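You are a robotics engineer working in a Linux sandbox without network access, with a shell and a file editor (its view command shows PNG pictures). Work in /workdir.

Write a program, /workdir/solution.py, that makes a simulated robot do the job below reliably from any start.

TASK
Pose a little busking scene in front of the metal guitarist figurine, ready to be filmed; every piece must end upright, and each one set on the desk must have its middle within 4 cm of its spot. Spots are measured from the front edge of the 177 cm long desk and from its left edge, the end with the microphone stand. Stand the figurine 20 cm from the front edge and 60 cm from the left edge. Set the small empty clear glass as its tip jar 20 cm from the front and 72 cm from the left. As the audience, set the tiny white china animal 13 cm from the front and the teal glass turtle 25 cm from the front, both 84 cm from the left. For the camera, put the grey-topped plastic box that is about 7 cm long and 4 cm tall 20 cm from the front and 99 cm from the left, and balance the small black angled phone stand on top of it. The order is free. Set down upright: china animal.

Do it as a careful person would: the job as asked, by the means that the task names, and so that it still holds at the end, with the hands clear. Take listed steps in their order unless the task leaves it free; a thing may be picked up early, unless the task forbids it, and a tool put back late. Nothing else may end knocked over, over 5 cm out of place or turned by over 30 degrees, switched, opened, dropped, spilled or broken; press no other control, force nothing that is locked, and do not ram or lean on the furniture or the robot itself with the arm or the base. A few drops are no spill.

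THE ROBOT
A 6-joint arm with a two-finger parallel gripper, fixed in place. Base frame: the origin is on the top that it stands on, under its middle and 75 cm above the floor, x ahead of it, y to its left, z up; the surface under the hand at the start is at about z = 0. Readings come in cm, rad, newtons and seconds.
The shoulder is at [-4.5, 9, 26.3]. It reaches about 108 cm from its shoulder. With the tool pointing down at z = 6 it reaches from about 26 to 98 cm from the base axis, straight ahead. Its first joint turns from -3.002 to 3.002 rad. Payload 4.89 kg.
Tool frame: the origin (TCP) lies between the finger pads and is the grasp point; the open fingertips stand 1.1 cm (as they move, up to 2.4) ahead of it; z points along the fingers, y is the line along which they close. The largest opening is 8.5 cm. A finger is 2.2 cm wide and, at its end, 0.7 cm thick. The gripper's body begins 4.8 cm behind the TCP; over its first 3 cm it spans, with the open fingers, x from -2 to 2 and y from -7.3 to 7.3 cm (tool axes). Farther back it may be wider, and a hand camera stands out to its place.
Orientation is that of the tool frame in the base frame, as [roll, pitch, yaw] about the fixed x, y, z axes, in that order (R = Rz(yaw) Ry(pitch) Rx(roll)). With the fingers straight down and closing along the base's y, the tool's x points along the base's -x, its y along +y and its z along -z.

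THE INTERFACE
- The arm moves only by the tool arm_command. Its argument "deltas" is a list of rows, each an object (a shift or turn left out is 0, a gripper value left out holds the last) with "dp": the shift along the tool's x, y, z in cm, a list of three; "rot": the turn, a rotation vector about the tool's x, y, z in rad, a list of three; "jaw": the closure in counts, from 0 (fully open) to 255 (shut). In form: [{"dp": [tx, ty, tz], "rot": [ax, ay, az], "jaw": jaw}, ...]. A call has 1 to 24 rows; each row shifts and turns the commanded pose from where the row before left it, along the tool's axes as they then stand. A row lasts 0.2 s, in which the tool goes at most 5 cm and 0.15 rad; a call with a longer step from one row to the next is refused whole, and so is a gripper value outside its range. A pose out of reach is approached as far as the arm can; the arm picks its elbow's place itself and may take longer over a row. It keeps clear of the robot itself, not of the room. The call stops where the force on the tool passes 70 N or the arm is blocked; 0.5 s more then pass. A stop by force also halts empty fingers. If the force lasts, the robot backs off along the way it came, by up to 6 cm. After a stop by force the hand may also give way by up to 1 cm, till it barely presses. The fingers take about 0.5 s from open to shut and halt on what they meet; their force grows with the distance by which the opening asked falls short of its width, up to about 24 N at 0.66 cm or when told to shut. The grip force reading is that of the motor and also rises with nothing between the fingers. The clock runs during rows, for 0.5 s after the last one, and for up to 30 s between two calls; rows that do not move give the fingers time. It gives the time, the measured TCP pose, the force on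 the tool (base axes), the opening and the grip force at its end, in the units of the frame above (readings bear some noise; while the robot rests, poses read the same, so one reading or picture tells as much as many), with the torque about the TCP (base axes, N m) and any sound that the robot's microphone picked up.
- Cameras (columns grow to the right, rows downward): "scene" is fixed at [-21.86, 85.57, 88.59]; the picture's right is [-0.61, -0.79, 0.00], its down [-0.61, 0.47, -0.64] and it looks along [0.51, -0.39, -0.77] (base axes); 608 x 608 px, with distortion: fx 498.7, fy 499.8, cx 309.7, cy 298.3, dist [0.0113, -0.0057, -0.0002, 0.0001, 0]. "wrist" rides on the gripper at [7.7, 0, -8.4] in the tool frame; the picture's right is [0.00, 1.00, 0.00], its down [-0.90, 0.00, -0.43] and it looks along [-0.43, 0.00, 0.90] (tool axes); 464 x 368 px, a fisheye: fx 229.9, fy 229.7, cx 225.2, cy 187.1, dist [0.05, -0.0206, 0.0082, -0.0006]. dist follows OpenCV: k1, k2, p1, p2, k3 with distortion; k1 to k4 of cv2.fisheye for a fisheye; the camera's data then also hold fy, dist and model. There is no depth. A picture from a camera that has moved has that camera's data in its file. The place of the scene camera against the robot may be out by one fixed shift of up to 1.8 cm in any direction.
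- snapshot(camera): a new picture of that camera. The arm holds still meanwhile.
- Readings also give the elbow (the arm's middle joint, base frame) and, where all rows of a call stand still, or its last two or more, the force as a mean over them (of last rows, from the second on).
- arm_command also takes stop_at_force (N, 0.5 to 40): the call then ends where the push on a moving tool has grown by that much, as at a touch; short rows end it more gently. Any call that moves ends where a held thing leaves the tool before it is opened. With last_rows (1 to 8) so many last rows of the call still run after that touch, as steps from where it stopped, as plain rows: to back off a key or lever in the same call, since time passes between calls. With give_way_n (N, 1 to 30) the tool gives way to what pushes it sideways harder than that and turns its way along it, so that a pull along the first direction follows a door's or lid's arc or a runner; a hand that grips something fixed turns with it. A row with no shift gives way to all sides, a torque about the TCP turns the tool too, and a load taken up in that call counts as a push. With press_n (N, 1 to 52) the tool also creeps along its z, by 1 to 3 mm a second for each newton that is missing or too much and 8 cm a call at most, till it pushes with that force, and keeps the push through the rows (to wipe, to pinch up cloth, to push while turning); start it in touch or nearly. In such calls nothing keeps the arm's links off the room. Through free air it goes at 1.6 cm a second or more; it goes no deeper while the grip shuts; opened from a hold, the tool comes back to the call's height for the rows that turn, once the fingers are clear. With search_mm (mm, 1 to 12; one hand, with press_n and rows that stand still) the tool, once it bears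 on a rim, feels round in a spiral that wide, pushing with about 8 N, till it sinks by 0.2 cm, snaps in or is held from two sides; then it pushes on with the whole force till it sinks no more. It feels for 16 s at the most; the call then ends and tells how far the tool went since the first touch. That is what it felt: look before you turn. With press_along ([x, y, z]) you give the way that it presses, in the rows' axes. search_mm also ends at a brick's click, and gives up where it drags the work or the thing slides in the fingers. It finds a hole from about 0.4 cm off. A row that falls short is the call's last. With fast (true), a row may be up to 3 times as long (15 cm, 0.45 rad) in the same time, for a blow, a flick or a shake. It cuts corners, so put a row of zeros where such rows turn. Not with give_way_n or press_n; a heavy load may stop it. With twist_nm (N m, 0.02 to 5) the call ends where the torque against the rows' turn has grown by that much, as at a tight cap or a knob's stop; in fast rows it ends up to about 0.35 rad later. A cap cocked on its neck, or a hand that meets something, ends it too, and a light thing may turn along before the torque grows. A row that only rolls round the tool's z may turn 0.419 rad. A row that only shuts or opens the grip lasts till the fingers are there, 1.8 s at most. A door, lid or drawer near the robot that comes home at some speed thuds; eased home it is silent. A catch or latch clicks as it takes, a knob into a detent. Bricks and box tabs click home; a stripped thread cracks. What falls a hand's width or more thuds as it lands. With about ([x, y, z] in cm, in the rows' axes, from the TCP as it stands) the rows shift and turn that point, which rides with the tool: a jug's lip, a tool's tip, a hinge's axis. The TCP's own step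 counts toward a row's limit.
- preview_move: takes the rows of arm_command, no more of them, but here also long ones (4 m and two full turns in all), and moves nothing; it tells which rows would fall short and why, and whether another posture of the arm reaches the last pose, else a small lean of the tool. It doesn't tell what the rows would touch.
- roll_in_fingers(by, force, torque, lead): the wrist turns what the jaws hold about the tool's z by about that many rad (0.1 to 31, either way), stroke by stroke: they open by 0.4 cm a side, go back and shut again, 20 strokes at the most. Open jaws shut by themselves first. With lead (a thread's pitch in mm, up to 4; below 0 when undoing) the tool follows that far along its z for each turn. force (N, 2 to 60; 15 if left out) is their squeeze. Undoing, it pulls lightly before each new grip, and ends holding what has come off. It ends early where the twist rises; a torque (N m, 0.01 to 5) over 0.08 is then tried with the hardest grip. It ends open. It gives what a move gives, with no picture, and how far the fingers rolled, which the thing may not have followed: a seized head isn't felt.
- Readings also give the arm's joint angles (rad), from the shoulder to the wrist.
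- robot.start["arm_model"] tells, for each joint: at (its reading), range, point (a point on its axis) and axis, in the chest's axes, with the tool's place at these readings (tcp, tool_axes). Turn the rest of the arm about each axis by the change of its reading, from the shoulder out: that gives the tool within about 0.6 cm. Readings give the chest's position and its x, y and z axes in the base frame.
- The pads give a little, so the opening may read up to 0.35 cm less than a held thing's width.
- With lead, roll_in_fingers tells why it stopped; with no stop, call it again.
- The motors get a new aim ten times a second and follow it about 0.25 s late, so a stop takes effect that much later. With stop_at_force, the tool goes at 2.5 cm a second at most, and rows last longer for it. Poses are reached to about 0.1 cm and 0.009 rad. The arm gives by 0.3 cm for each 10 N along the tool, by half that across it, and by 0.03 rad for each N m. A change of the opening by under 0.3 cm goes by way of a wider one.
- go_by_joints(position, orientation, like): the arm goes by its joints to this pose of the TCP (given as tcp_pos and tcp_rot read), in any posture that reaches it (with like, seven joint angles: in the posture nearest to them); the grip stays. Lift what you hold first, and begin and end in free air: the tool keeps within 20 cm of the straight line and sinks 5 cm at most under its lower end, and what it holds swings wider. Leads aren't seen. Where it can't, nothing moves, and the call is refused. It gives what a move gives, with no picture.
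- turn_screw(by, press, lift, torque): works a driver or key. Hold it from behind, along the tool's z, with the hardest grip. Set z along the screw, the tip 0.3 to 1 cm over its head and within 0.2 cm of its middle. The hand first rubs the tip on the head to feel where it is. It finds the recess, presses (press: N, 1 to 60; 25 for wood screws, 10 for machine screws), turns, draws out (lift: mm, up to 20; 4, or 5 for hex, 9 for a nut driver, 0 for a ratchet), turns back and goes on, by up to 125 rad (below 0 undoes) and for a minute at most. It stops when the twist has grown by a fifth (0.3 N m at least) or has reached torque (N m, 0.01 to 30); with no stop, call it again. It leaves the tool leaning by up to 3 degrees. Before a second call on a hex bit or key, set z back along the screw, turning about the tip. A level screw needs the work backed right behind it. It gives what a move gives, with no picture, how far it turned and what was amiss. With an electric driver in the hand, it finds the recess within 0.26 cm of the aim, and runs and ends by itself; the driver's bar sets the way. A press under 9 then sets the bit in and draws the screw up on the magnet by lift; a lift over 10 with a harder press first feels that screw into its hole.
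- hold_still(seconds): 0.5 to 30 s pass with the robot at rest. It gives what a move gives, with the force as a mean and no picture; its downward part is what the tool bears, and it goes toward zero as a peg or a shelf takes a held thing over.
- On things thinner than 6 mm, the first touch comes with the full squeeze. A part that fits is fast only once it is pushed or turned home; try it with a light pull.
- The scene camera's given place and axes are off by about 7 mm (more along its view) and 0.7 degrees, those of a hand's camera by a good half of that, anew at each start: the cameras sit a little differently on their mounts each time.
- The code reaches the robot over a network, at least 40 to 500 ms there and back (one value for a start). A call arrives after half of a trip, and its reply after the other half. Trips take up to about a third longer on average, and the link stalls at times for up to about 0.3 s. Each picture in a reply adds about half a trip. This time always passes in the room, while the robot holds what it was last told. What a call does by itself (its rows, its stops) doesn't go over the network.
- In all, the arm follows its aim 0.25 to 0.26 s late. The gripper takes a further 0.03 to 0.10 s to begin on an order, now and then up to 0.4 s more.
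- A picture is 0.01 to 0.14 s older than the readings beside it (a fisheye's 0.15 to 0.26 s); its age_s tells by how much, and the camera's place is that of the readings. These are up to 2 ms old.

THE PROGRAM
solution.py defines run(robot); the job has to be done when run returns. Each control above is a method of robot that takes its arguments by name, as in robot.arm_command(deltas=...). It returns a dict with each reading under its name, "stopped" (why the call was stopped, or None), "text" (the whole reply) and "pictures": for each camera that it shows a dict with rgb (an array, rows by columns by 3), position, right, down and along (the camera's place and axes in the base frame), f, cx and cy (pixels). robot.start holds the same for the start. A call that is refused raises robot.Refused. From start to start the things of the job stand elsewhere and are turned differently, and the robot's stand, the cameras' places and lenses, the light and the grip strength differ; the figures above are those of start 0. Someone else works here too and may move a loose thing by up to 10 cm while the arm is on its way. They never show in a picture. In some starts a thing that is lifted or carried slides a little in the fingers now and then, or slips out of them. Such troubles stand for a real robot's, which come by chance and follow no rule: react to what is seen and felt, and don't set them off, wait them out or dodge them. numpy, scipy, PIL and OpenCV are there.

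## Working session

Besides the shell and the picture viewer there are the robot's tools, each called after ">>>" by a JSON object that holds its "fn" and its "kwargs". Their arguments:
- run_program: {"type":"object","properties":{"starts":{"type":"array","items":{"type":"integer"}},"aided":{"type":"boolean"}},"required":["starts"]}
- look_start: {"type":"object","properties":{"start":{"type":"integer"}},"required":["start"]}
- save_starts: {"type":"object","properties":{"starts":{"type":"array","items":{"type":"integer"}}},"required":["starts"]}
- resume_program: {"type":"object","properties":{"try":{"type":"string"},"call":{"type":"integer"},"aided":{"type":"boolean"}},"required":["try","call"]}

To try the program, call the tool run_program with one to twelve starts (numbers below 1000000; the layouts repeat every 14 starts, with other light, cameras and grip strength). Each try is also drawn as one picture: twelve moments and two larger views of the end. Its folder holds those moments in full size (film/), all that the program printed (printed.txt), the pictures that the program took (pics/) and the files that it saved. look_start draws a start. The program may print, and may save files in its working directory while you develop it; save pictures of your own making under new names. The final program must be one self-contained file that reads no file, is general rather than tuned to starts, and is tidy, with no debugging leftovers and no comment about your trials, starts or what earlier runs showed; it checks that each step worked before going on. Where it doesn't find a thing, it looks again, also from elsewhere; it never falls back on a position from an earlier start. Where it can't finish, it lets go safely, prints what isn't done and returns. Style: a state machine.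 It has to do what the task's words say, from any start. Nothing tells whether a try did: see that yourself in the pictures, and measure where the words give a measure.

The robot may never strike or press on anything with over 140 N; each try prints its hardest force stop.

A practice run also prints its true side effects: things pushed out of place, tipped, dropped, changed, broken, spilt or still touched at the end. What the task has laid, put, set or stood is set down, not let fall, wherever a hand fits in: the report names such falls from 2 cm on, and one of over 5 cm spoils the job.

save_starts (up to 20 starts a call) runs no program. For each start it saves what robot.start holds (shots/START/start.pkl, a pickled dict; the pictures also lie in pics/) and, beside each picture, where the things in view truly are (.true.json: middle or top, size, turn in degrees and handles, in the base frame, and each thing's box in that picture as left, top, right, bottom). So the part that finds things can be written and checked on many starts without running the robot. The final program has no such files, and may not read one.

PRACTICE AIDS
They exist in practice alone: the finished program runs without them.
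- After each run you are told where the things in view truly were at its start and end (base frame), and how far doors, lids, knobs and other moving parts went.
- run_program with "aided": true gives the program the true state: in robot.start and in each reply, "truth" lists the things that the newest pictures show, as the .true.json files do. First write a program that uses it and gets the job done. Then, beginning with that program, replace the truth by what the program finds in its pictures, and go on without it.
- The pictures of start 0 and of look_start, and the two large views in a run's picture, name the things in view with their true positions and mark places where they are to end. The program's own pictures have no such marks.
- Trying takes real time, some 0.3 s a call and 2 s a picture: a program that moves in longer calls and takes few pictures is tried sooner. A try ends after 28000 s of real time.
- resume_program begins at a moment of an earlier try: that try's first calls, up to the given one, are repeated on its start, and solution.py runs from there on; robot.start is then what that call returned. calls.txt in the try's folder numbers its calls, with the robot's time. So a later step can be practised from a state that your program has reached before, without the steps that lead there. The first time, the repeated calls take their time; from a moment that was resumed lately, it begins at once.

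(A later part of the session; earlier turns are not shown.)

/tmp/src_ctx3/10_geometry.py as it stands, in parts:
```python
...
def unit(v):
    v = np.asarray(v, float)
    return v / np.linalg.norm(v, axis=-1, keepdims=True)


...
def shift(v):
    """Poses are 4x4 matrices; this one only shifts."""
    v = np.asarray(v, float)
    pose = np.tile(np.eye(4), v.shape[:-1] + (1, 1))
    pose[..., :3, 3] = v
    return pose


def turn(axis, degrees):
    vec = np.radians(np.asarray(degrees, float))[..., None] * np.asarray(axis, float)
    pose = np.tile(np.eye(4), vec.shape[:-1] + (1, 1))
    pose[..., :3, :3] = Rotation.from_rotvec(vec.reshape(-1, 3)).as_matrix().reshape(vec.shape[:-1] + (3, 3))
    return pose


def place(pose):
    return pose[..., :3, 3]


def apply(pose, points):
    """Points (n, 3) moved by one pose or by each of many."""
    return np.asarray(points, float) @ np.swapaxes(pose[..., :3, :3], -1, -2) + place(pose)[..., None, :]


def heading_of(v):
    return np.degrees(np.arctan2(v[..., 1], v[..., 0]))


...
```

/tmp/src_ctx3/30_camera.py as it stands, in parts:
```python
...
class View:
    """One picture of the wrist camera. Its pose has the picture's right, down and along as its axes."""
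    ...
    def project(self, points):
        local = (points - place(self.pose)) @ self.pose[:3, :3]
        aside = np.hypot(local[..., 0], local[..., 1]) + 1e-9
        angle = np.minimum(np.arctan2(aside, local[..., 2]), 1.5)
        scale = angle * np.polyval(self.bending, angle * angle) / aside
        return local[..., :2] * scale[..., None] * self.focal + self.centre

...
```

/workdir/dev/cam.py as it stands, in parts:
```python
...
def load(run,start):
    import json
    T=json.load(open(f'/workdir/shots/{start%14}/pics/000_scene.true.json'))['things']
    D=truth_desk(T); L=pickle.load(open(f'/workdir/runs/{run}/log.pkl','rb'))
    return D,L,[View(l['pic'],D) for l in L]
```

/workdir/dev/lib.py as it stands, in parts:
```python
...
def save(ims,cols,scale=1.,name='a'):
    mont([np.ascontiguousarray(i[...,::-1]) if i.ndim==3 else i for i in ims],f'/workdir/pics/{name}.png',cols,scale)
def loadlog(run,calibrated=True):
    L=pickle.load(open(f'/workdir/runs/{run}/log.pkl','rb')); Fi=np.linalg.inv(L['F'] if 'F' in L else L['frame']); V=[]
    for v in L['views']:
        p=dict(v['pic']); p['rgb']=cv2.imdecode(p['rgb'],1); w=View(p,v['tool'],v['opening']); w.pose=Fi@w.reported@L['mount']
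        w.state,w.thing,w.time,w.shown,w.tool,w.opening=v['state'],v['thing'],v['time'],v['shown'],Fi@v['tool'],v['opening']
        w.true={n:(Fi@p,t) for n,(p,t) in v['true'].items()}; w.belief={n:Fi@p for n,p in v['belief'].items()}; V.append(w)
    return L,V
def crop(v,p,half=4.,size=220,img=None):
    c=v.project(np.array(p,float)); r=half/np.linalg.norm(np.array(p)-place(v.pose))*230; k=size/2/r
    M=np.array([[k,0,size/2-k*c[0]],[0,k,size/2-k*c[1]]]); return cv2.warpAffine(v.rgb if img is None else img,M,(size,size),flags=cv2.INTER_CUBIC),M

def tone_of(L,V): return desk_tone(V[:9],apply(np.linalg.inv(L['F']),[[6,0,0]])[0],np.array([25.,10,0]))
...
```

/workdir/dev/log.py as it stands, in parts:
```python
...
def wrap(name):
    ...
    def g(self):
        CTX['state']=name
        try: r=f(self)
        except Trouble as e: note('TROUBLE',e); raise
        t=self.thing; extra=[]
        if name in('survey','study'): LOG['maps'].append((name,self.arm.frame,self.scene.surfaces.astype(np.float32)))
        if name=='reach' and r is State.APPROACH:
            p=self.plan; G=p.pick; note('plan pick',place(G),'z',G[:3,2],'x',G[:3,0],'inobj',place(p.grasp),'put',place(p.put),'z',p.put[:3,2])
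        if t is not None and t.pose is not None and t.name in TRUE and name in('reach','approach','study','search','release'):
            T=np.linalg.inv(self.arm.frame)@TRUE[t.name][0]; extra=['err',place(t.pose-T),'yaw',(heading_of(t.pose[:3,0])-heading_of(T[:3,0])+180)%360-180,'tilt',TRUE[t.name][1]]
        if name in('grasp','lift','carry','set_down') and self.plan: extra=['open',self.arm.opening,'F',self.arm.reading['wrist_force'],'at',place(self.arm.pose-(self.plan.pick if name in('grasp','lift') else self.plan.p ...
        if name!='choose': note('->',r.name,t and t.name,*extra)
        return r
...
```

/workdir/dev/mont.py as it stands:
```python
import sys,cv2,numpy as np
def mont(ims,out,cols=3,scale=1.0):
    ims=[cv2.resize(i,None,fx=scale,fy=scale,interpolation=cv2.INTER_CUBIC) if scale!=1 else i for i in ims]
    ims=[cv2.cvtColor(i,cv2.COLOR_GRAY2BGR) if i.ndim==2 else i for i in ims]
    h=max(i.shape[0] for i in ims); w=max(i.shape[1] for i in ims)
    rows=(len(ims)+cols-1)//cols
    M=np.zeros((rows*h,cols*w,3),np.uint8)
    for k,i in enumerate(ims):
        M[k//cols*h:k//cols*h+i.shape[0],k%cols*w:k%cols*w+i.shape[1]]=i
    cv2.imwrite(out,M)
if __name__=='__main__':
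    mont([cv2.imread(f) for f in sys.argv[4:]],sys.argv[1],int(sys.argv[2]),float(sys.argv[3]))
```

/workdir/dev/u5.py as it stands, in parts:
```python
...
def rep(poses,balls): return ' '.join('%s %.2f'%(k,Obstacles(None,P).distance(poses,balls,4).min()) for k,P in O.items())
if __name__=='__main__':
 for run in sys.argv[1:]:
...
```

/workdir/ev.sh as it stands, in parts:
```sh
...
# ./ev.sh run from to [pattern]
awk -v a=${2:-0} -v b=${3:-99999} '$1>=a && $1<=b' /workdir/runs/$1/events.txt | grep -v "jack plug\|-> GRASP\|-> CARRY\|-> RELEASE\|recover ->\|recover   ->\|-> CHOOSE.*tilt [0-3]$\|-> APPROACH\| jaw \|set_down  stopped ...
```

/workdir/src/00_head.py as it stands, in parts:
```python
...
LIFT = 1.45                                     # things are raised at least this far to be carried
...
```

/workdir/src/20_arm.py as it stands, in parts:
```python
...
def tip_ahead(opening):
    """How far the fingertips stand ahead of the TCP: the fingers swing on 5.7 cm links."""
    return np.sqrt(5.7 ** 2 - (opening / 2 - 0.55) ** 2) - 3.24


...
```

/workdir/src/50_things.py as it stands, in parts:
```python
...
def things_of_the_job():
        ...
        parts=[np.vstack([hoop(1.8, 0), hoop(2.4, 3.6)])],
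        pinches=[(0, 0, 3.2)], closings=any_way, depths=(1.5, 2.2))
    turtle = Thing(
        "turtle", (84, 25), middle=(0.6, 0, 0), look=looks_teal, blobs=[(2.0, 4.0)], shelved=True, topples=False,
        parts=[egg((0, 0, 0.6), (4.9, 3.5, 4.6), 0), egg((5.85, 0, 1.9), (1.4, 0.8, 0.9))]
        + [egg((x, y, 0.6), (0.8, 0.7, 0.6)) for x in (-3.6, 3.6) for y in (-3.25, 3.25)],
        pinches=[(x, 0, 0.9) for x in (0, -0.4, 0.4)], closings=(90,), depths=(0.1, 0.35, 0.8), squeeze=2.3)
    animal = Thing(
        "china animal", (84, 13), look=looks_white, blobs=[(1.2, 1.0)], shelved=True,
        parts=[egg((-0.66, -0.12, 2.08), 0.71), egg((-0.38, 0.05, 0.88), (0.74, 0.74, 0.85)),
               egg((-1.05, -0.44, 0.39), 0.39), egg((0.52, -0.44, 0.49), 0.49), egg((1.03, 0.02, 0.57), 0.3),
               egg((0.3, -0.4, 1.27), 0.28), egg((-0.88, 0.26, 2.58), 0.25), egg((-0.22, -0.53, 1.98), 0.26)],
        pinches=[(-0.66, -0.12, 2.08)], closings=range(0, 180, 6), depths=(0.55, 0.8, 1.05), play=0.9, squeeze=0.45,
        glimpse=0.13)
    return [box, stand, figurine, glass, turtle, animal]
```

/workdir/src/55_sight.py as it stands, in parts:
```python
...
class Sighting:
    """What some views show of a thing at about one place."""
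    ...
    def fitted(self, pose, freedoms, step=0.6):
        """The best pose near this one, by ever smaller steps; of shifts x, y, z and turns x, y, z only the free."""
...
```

```bash
cd /workdir; cat > dev/v1.py <<'E'
from lib import *
import re
t=things_of_the_job()[-1]; H=np.array(t.pinches[0]); num=lambda s:np.array(re.findall(r'-?\d+\.?\d*(?:e-?\d+)?',s),float)
rows=[]
for f in sorted(glob.glob('/workdir/runs/0[12][901]_*/events.txt')):
    if '/010' in f or '/011' in f: continue
    ev=open(f).read().split('\n'); run=f.split('/')[-2]
    for i,l in enumerate(ev):
        if 'approach  -> GRASP china' in l:
            pl=[x for x in ev[:i] if 'plan pick' in x][-1]; n=num(pl.split('plan pick')[1]); pick,z,x,inobj=n[:3],n[3:6],n[6:9],n[9:12]
            e=num(l.split('err')[1]); err,dyaw,tilt0=e[:3],e[3],e[4]
            if tilt0>10 or abs(dyaw)>20: continue
            nx=[]; 
            for m in ev[i+1:]:
                nx.append(m)
                if 'TROUBLE' in m or 'release   ->' in m: break
            g=[m for m in nx if '-> LIFT' in m]; c=[m for m in nx if '-> SET_DOWN' in m]; jw=[num(m.split('jaw')[1])[:3] for m in nx if 'grasp     jaw' in m]
            at=num(g[0].split(' at ')[1])[:3] if g else np.zeros(3)
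            L=pickle.load(open(f.replace('events.txt','log.pkl'),'rb')); tm=float(l.split()[0]); v=min(L['views'],key=lambda v:abs(v['time']-tm)); T=np.linalg.inv(v['frame'])@v['true']['china animal'][0]; del L
            B=shift(place(T)+err)@turn(Z,heading_of(T[:3,0])+dyaw); G=shift(apply(B,[inobj])[0]+at); G[:3,:3]=Rotation.from_matrix(np.c_[x,np.cross(z,x),z]).as_matrix()
            R=np.linalg.inv(T)@G
            if R[1,1]<0: R=R@turn(Z,180)
            w=jw[0][1]; h=apply(np.linalg.inv(R@shift(tip_ahead(1.4)*Z)),[H])[0]; hb=apply(np.linalg.inv(np.linalg.inv(B)@G@shift(tip_ahead(1.4)*Z)),[H])[0]
            print('%-11s close %3.0f head %4.0f lean %2.0f true'%(run,heading_of(R[:3,1]),heading_of(R[:3,2]),np.degrees(np.arccos(-R[2,2]))),h,'plan %.2f'%hb[2],'asked %.2f'%np.interp(jw[0][0],[180,255],[2.53,0]),'w',[(j[1].item(),j[2].item()) for j in jw],'tilt',g[0].split()[-1] if g else 'X',c[0].split()[-1] if c else 'X')
E
cd dev; python3 v1.py | sort -k3,3n; grep -h "grasp     ->\|plan pick" ../runs/016*/events.txt | sed 's/  */ /g' | cut -c1-150
```

```text
021_start6  close   4 head  -86 lean 45 true [-0.01 -0.14 -0.41] plan -0.55 asked 1.15 w [(1.18, 0.0), (0.78, 2.1), (0.39, 0.0), (2.54, 0.1)] tilt X X
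021_start6  close  15 head  -75 lean 55 true [ 0.13 -0.27 -0.44] plan -0.46 asked 1.25 w [(1.66, 21.0)] tilt 10 14
019_start4  close  64 head  154 lean 50 true [ 0.46 -0.17 -0.39] plan -0.62 asked 1.15 w [(1.38, 9.0)] tilt 10 9
019_start5  close  64 head  154 lean 45 true [ 0.62 -0.22 -0.39] plan -0.54 asked 1.15 w [(1.4, 11.6)] tilt 12 11
020_start13 close  64 head  154 lean 50 true [ 0.71 -0.27 -0.31] plan -0.51 asked 1.15 w [(1.43, 4.5)] tilt 9 10
021_start14 close  64 head  154 lean 50 true [ 0.43 -0.09 -0.32] plan -0.46 asked 1.15 w [(1.35, 8.0), (1.35, 19.8)] tilt 8 14
020_start11 close  65 head  155 lean 50 true [ 0.62 -0.03 -0.6 ] plan -0.65 asked 1.15 w [(1.49, 7.6)] tilt 8 9
020_start12 close  65 head  155 lean 50 true [ 0.54 -0.32 -0.38] plan -0.47 asked 1.15 w [(1.43, 8.8)] tilt 12 11
020_start15 close  65 head  154 lean 50 true [ 0.64 -0.25 -0.54] plan -0.60 asked 1.15 w [(1.46, 8.5)] tilt 9 8
020_start7  close  65 head  155 lean 50 true [ 0.51 -0.09 -0.23] plan -0.39 asked 1.15 w [(1.35, 4.4), (1.35, 15.8)] tilt 9 9
020_start8  close  65 head  154 lean 15 true [ 0.01 -0.12 -0.42] plan -0.55 asked 0.95 w [(1.36, 9.5)] tilt 7 3
021_start1  close  65 head  155 lean 50 true [ 0.56 -0.1  -0.37] plan -0.52 asked 1.15 w [(1.39, 11.4)] tilt 9 9
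019_start3  close  66 head  156 lean 50 true [ 0.67 -0.18 -0.49] plan -0.61 asked 1.15 w [(1.5, 9.1)] tilt 5 5
020_start8  close  66 head  156 lean 50 true [ 0.7  -0.13 -0.32] plan -0.51 asked 1.15 w [(1.41, 6.4)] tilt 7 X
021_start9  close  66 head  156 lean 50 true [ 0.42 -0.03 -0.54] plan -0.58 asked 1.15 w [(1.48, 10.7)] tilt 11 10
020_start16 close 107 head   16 lean  5 true [ 0.11 -0.   -0.88] plan -0.97 asked 1.15 w [(1.63, 11.8)] tilt 4 4
021_start2  close 115 head   25 lean 35 true [-0.28 -0.   -0.51] plan -0.86 asked 1.05 w [(1.52, 18.4)] tilt 3 2
019_start10 close 132 head   42 lean 40 true [-0.08  0.07 -0.41] plan -0.46 asked 1.05 w [(1.48, 23.2)] tilt 2 4
020_start20 close 179 head  -91 lean 40 true [ 0.63  0.14 -0.21] plan -0.49 asked 1.25 w [(1.69, 11.6)] tilt 4 10
 406.6 2 grasp -> LIFT china animal open 1.36 F [-0.1, 0.5, 0.8] at [-0.02 -0.08 0.03] tilt 7
 429.1 3 grasp -> LIFT china animal open 1.64 F [-0.2, 0.0, 0.3] at [-0.11 0.08 0.02] tilt 4
 450.4 3 grasp -> LIFT china animal open 1.52 F [-0.1, 0.1, -0.2] at [ 0.16 0. -0.14] tilt 3
 472.5 3 grasp -> LIFT china animal open 1.48 F [-0.2, -0.8, -0.1] at [-0.05 -0.08 0.12] tilt 4
 496.1 4 grasp -> LIFT china animal open 1.38 F [-0.1, 0.6, 0.8] at [-0.08 0.08 0.14] tilt 4
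 518.5 4 grasp -> LIFT china animal open 1.59 F [0.0, 1.0, -0.3] at [ 0.08 0.09 -0.02] tilt 4
```

```bash
cd /workdir; cat dev/inject.py dev/e1.py; sed 's/  */ /g' runs/016*/events.txt | grep -v "check\|find" | cut -c1-170 | head -60
```

```text
# ======== experiment harness: state from an earlier log
def inject(robot,run,cachef):
    L=pickle.load(open(f'/workdir/runs/{run}/log.pkl','rb')); D=pickle.load(open(f'/workdir/cache/{cachef}.pkl','rb'))
    spy=Spy(robot); spy.start=dict(robot.start,arm_model=L['start']['arm_model']); spy.start['chest position']=L['start']['chest position']
    LOG['F']=L['F']; LOG['start']=L['start']; job=CTX['job']=Job(spy); job.arm.adopt_frame(L['F']); S=job.scene
    S.desk,S.surfaces,S.mount=D['desk'],D['surfaces'],L['mount']; S.calibrate=lambda:None
    for o in S.things: o.pose=D['poses'][o.name]
    t=job.thing=S.named(D['name']); S.drop_specks(t); t.studied=True; job.resume=State.CHOOSE; take_truth(robot.start.get('truth'))
    return job,t
def states(job,state,until):
    while state not in until:
        try: state=getattr(job,state.name.lower())()
        except Trouble as e: job.troubles+=1; state=State.RECOVER
    return state
def raw(name):
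    x=RAW[name]; return place(np.linalg.inv(LOG['F'])@shift(x['centre'])).round(2),round(x['yaw'],1),x['tilt']
def run(robot):
    job,t=inject(robot,'015_start17','015_start17_animal_0'); arm,S=job.arm,job.scene
    job.scene.picture(); print([k for k in RAW])
    rn=[k for k in RAW if 'ris' in k or 'acryl' in k][0]
    arm.set_opening(2.6)
    for head,lean,aside,depth in ((150,40,-.5,.5),(155,50,-.25,1.),(155,50,-.5,.75),(155,55,-.25,.5),(149,35,0,.5),(155,50,0,.75)):
        t.pose=np.linalg.inv(LOG['F'])@TRUE[t.name][0]@shift([.05,-.05,.08])
        tips=tool_pose(apply(t.pose,t.pinches)[0],head+180,-lean)@shift([aside,0,depth]); m,w,f=pad_contacts(apply(np.linalg.inv(tips[None]),t.surface)); w=round(w[0],1)
        G=tips@shift([0,m[0],-tip_ahead(w)]); job.plan=Plan(np.linalg.inv(t.pose)@G,G,G,None,w,t.opening_for(w)); note('EXP',head,lean,aside,depth,'w',w,'fault',f[0],'x',G[:3,0],raw(rn),raw('small china animal'))
        arm.set_opening(job.plan.opening); job.travel(job.empty_route(G@shift(-STANDOFF*Z),job.plan.opening),FREE_SPEED)
        if job.approach() is not State.GRASP: t.pose=G@np.linalg.inv(job.plan.grasp); job.feel_toward(G@shift(-3*Z),.5)
        try:
            job.grasp(); S.picture(); note('  gripped',raw(rn),raw('small china animal')); job.lift(); S.picture(); note('  lifted',raw(rn),raw('small china animal')); job.set_down(); job.release()
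        except Trouble as e: S.picture()
        note('  after',raw(rn),raw('small china animal'))
        if TRUE[t.name][1]>20: break
    pickle.dump(LOG,open('log.pkl','wb'))
 378.9 1 jaw 177.9 2.54 0.1 [-0.5, -0.6, 0.5]
 380.9 1 EXP 150 40 -0.5 0.5 w 1.7 fault 5.91 x [-0.66 0.38 0.64] (array([60.7, 19.3, 8.9]), -164.0, 0) (array([60. , 73. , 26.7]), -90.0, 3)
 380.9 1 jaw 177.9 2.54 0.1 [0.2, -0.5, 0.0]
 401.5 2 approach -> GRASP china animal err [ 0.12 -0.01 0.08] yaw 0.0 tilt 3
 404.3 2 grasp jaw 217.94 1.36 9.5 [0.5, -0.1, 0.4]
 405.7 2 grasp jaw 228.32 1.36 11.2 [-0.1, 0.5, 0.8]
 406.6 2 grasp -> LIFT china animal open 1.36 F [-0.1, 0.5, 0.8] at [-0.02 -0.08 0.03] tilt 7
 406.6 2 grasp gripped (array([60.7, 19.3, 8.9]), -164.0, 0) (array([59.9, 72.9, 26.7]), -106.0, 7)
 409.1 2 lift -> CARRY china animal open 1.36 F [-0.1, 1.1, -0.4] at [ 1.11 -0.79 1.68] tilt 7
 409.1 3 lift lifted (array([60.7, 19.3, 8.9]), -164.0, 0) (array([61. , 72.2, 28.3]), -106.0, 7)
 409.1 3 set_down stopped stopped in row 15: the force on the tool changed by as much as was ask [60.84 72.17 28.49] [0.0, 0.6, 1.2] 1.36
 413.1 3 set_down -> RELEASE china animal open 1.36 F [0.0, 0.6, 1.2] at [-0.08 0.06 0.04] tilt 7
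 413.1 3 release jaw 177.9 2.61 0.1 [-0.4, -0.2, 0.7]
 417.1 3 release -> CHOOSE china animal err [ 0.12 -0.03 0.08] yaw 16.0 tilt 3
 417.1 3 release after (array([60.7, 19.3, 8.9]), -164.0, 0) (array([59.7, 72.9, 26.7]), -106.0, 3)
 417.1 3 release EXP 155 50 -0.25 1.0 w 1.6 fault inf x [-0.58 0.27 0.77] (array([60.7, 19.3, 8.9]), -164.0, 0) (array([59.7, 72.9, 26.7]), -106.0, 3)
 417.1 3 release jaw 180.89 2.49 0.0 [-0.8, -0.7, 0.0]
 424.5 3 approach -> GRASP china animal err [ 0.07 -0.06 0.08] yaw 0.0 tilt 3
 424.5 3 grasp OTHER-MOVED acrylic riser [55.8 72.2 26.9] [55.2 72.2 26.9]
 427.6 3 grasp jaw 220.91 1.64 11.4 [-0.2, 0.0, 0.3]
 429.1 3 grasp -> LIFT china animal open 1.64 F [-0.2, 0.0, 0.3] at [-0.11 0.08 0.02] tilt 4
 429.1 3 grasp gripped (array([60.7, 19.3, 8.9]), -164.0, 0) (array([59.6, 72.9, 26.7]), -106.0, 4)
 431.7 3 lift -> CARRY china animal open 1.64 F [0.3, 0.1, -0.5] at [ 1.72 -0.8 1.63] tilt 4
 431.7 3 lift lifted (array([60.7, 19.3, 8.9]), -164.0, 0) (array([61.5, 72. , 28.3]), -106.0, 4)
 431.7 3 set_down stopped stopped in row 16: the force on the tool changed by as much as was ask [60.38 72.38 28.02] [0.2, 0.3, -0.1] 1.64
 435.8 3 set_down -> RELEASE china animal open 1.64 F [0.2, 0.3, -0.1] at [ 0.03 -0.06 -0. ] tilt 4
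 435.8 3 release jaw 180.89 2.46 0.0 [0.0, -0.4, -0.2]
 440.1 3 release -> CHOOSE china animal err [ 0.11 -0.01 0.08] yaw 0.0 tilt 3
 440.1 3 release after (array([60.7, 19.3, 8.9]), -164.0, 0) (array([59.7, 72.7, 26.7]), -106.0, 3)
 440.1 3 release EXP 155 50 -0.5 0.75 w 1.6 fault inf x [-0.58 0.27 0.77] (array([60.7, 19.3, 8.9]), -164.0, 0) (array([59.7, 72.7, 26.7]), -106.0, 3)
 440.1 3 release jaw 180.89 2.46 0.0 [-0.5, 0.2, -0.7]
 445.9 3 approach -> GRASP china animal err [0.15 0.01 0.08] yaw 0.0 tilt 3
 448.9 3 grasp jaw 220.91 1.52 10.0 [-0.1, 0.1, -0.2]
 450.4 3 grasp -> LIFT china animal open 1.52 F [-0.1, 0.1, -0.2] at [ 0.16 0. -0.14] tilt 3
 450.4 3 grasp gripped (array([60.7, 19.3, 8.9]), -164.0, 0) (array([59.8, 72.8, 26.7]), -106.0, 3)
 453.1 3 lift -> CARRY china animal open 1.52 F [-0.3, -0.4, 0.1] at [ 1.82 -0.75 1.42] tilt 3
 453.1 3 lift lifted (array([60.7, 19.3, 8.9]), -164.0, 0) (array([61.4, 72.1, 28.2]), -106.0, 3)
 453.1 3 set_down stopped stopped in row 18: the force on the tool changed by as much as was ask [60.86 72.21 27.86] [0.4, 0.0, -0.1] 1.52
 457.5 3 set_down -> RELEASE china animal open 1.52 F [0.4, 0.0, -0.1] at [ 0.19 0.12 -0.13] tilt 3
 457.5 3 release jaw 180.89 2.51 0.1 [0.0, 0.5, 0.3]
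 461.8 3 release -> CHOOSE china animal err [ 0.07 -0.11 0.08] yaw 0.0 tilt 3
 461.8 3 release after (array([60.7, 19.3, 8.9]), -164.0, 0) (array([59.7, 72.9, 26.7]), -106.0, 3)
 461.8 3 release EXP 155 55 -0.25 0.5 w 1.6 fault inf x [-0.52 0.24 0.82] (array([60.7, 19.3, 8.9]), -164.0, 0) (array([59.7, 72.9, 26.7]), -106.0, 3)
 461.8 3 release jaw 180.89 2.51 0.1 [-0.4, 0.1, 0.1]
 468.4 3 approach -> GRASP china animal err [ 0.07 -0.06 0.08] yaw 0.0 tilt 3
 471.1 3 grasp jaw 220.91 1.48 5.7 [-0.2, -0.8, -0.1]
 472.5 3 grasp -> LIFT china animal open 1.48 F [-0.2, -0.8, -0.1] at [-0.05 -0.08 0.12] tilt 4
 472.5 3 grasp gripped (array([60.7, 19.3, 8.9]), -164.0, 0) (array([59.6, 72.8, 26.7]), -107.0, 4)
 475.2 3 lift -> CARRY china animal open 1.48 F [1.5, -0.4, 0.0] at [ 2.08 -0.96 1.6 ] tilt 4
 475.2 3 lift lifted (array([60.7, 19.3, 8.9]), -164.0, 0) (array([61.7, 71.9, 28.1]), -107.0, 4)
 475.2 3 set_down stopped stopped in row 19: the force on the tool changed by as much as was ask [60.64 72.14 28.31] [-0.4, 0.7, 0.6] 1.48
 479.8 3 set_down -> RELEASE china animal open 1.48 F [-0.4, 0.7, 0.6] at [-0.14 -0.1 0.11] tilt 4
 479.8 3 release jaw 180.89 2.5 0.0 [-0.5, 0.6, 0.5]
 483.9 4 release -> CHOOSE china animal err [ 0.12 -0.11 0.08] yaw 1.0 tilt 3
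 483.9 4 release after (array([60.7, 19.3, 8.9]), -164.0, 0) (array([59.5, 72.8, 26.7]), -107.0, 3)
 483.9 4 release EXP 149 35 0 0.5 w 1.5 fault 4.05 x [-0.7 0.42 0.57] (array([60.7, 19.3, 8.9]), -164.0, 0) (array([59.5, 72.8, 26.7]), -107.0, 3)
 483.9 4 release jaw 183.85 2.4 0.0 [0.4, -0.8, -0.4]
 492.0 4 approach -> GRASP china animal err [ 0.07 -0.02 0.08] yaw 0.0 tilt 3
 494.8 4 grasp jaw 223.87 1.38 9.4 [-0.1, 0.6, 0.8]
 496.1 4 grasp -> LIFT china animal open 1.38 F [-0.1, 0.6, 0.8] at [-0.08 0.08 0.14] tilt 4
```

```bash
cd /workdir; cat > dev/v2.py <<'E'
from lib import *
t=things_of_the_job()[-1]; ims=[]
for run in sys.argv[1:]:
    L,V=loadlog(run); W=[v for v in V if v.state=='carry' and v.thing==t.name][:1]
    for v in W:
        B=v.belief[t.name]; c=apply(B,[t.heart])[0]; im,M=crop(v,c,2.6,300); im=im.copy()
        for part in t.parts:
            px=v.project(apply(B,part))@M[:,:2].T+M[:,2]; cv2.polylines(im,[cv2.convexHull(np.int32(px))],True,(255,0,0),1)
        cv2.putText(im,run[4:]+' tilt %d'%v.true[t.name][1],(5,15),0,.5,(255,255,0)); ims.append(im); print(run,'yaw true-belief',(heading_of(v.true[t.name][0][:3,0])-heading_of(B[:3,0])+180)%360-180,place(v.true[t.name][0]-B))
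save(ims,4)
E
cd dev; python3 v2.py 021_start14 019_start5 020_start12 019_start3 021_start6 020_start20 021_start2 021_start9
```

```text
021_start14 yaw true-belief -8.16220865515757 [ 0.44  0.13 -0.6 ]
019_start5 yaw true-belief -7.899069929416157 [-0.01 -0.16 -0.32]
020_start12 yaw true-belief -6.459035610843671 [-0.06 -0.22 -0.19]
019_start3 yaw true-belief -14.471668874439473 [ 0.01  0.18 -0.08]
021_start6 yaw true-belief -14.343249788369206 [-0.47  0.2  -0.53]
020_start20 yaw true-belief -9.221796205453188 [-0.31  0.3  -0.65]
021_start2 yaw true-belief -1.3608295679590015 [ 0.07  0.1  -0.36]
021_start9 yaw true-belief -7.509156129551656 [ 0.1  0.1 -0.2]
```

View /workdir/pics/a.png

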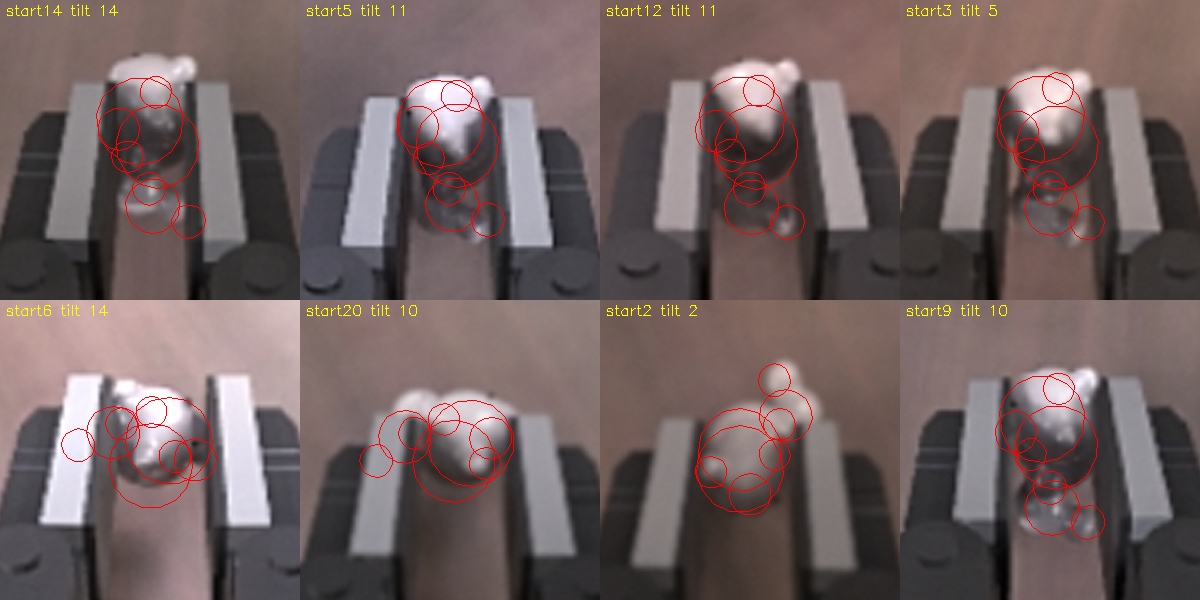

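```bash
cd /workdir; cat > dev/v3.py <<'E'
from lib import *
# gather near views of the animal with a well fitted pose
t=things_of_the_job()[-1]; out=[]
for run in sorted(os.path.basename(os.path.dirname(f)) for f in glob.glob('/workdir/runs/0[12][8901]_*/log.pkl')):
    L,V=loadlog(run); desk=tone_of(L,V) if V[0].state=='find_front' else pickle.load(open('/workdir/cache/015_start17_animal_0.pkl','rb'))['desk']
    for i,v in enumerate(V):
        if v.thing==t.name and v.state in('reach','approach') and t.name in v.belief:
            B=v.belief[t.name]; T,tilt=v.true[t.name]
            if np.linalg.norm(place(B-T))>(.4 if tilt<10 else 3) or (tilt<10)!=(B[2,2]>.95): continue
            e=apply(np.linalg.inv(B),[place(v.pose)])[0]
            out.append(dict(run=run,state=v.state,pic=L['views'][i]['pic'],tool=L['views'][i]['tool'],opening=v.opening,pose=v.pose,B=B,desk=desk,eye=e,tilt=tilt))
pickle.dump(out,open('/workdir/cache/near_animal.pk','wb'))
print(len(out))
E
cat > dev/v4.py <<'E'
from lib import *
D=pickle.load(open('/workdir/cache/near_animal.pk','rb')); t=things_of_the_job()[-1]; ims=[]; seen=[]
def vw(d):
    p=dict(d['pic']); p['rgb']=cv2.imdecode(p['rgb'],1); w=View(p,d['tool'],d['opening']); w.pose=d['pose']; return w
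if __name__=='__main__':
  for d in sorted([d for d in D if d['state']=='reach'],key=lambda d:heading_of(d['eye'])):
    e=unit(d['eye'])
    if any(e@s>.97 for s in seen): continue
    seen.append(e); v=vw(d); sg=Sighting(t,[v],apply(d['B'],[t.heart])[0],d['desk'],[]); B=sg.fitted(d['B'],(0,1),.2)
    c=apply(B,[t.heart])[0]; im,M=crop(v,c,2.,210); im=im.copy(); m=np.zeros(im.shape[:2],np.uint8)
    for part in t.parts: cv2.fillConvexPoly(m,cv2.convexHull(np.int32(v.project(apply(B,part))@M[:,:2].T+M[:,2])),1)
    im[cv2.morphologyEx(m,cv2.MORPH_GRADIENT,np.ones((2,2)))>0]=(255,0,0)
    cv2.putText(im,'az %d el %d'%(heading_of(e),np.degrees(np.arcsin(e[2]))),(5,15),0,.5,(255,255,0)); ims.append(im)
  save(ims[:24],6)
E
cd dev; python3 v3.py; python3 v4.py
```

```text
64
```

View /workdir/pics/a.png

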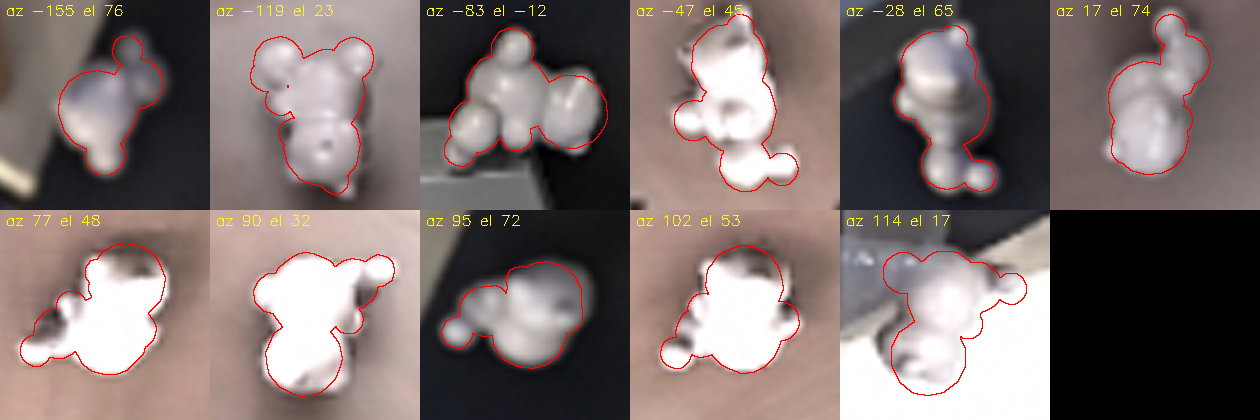

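```bash
cd /workdir && wc -l src/*.py && cat build.sh && ls
```

```text
   21 src/00_head.py
   73 src/10_geometry.py
  172 src/20_arm.py
   98 src/30_camera.py
   57 src/40_stereo.py
   42 src/45_desk.py
  215 src/50_things.py
  144 src/55_sight.py
  165 src/70_plan.py
  160 src/80_scene.py
  373 src/90_job.py
 1520 total
#!/bin/bash
# ./build.sh [dev files...]  -> solution.py
cd /workdir; cat src/*.py > solution.py; for f in "$@"; do cat dev/$f.py >> solution.py; done; python3 -m py_compile solution.py && wc -l solution.py
__pycache__
bak
build.sh
cache
dev
ev.sh
pics
runs
shots
solution.py
src
start0
tr.py
```

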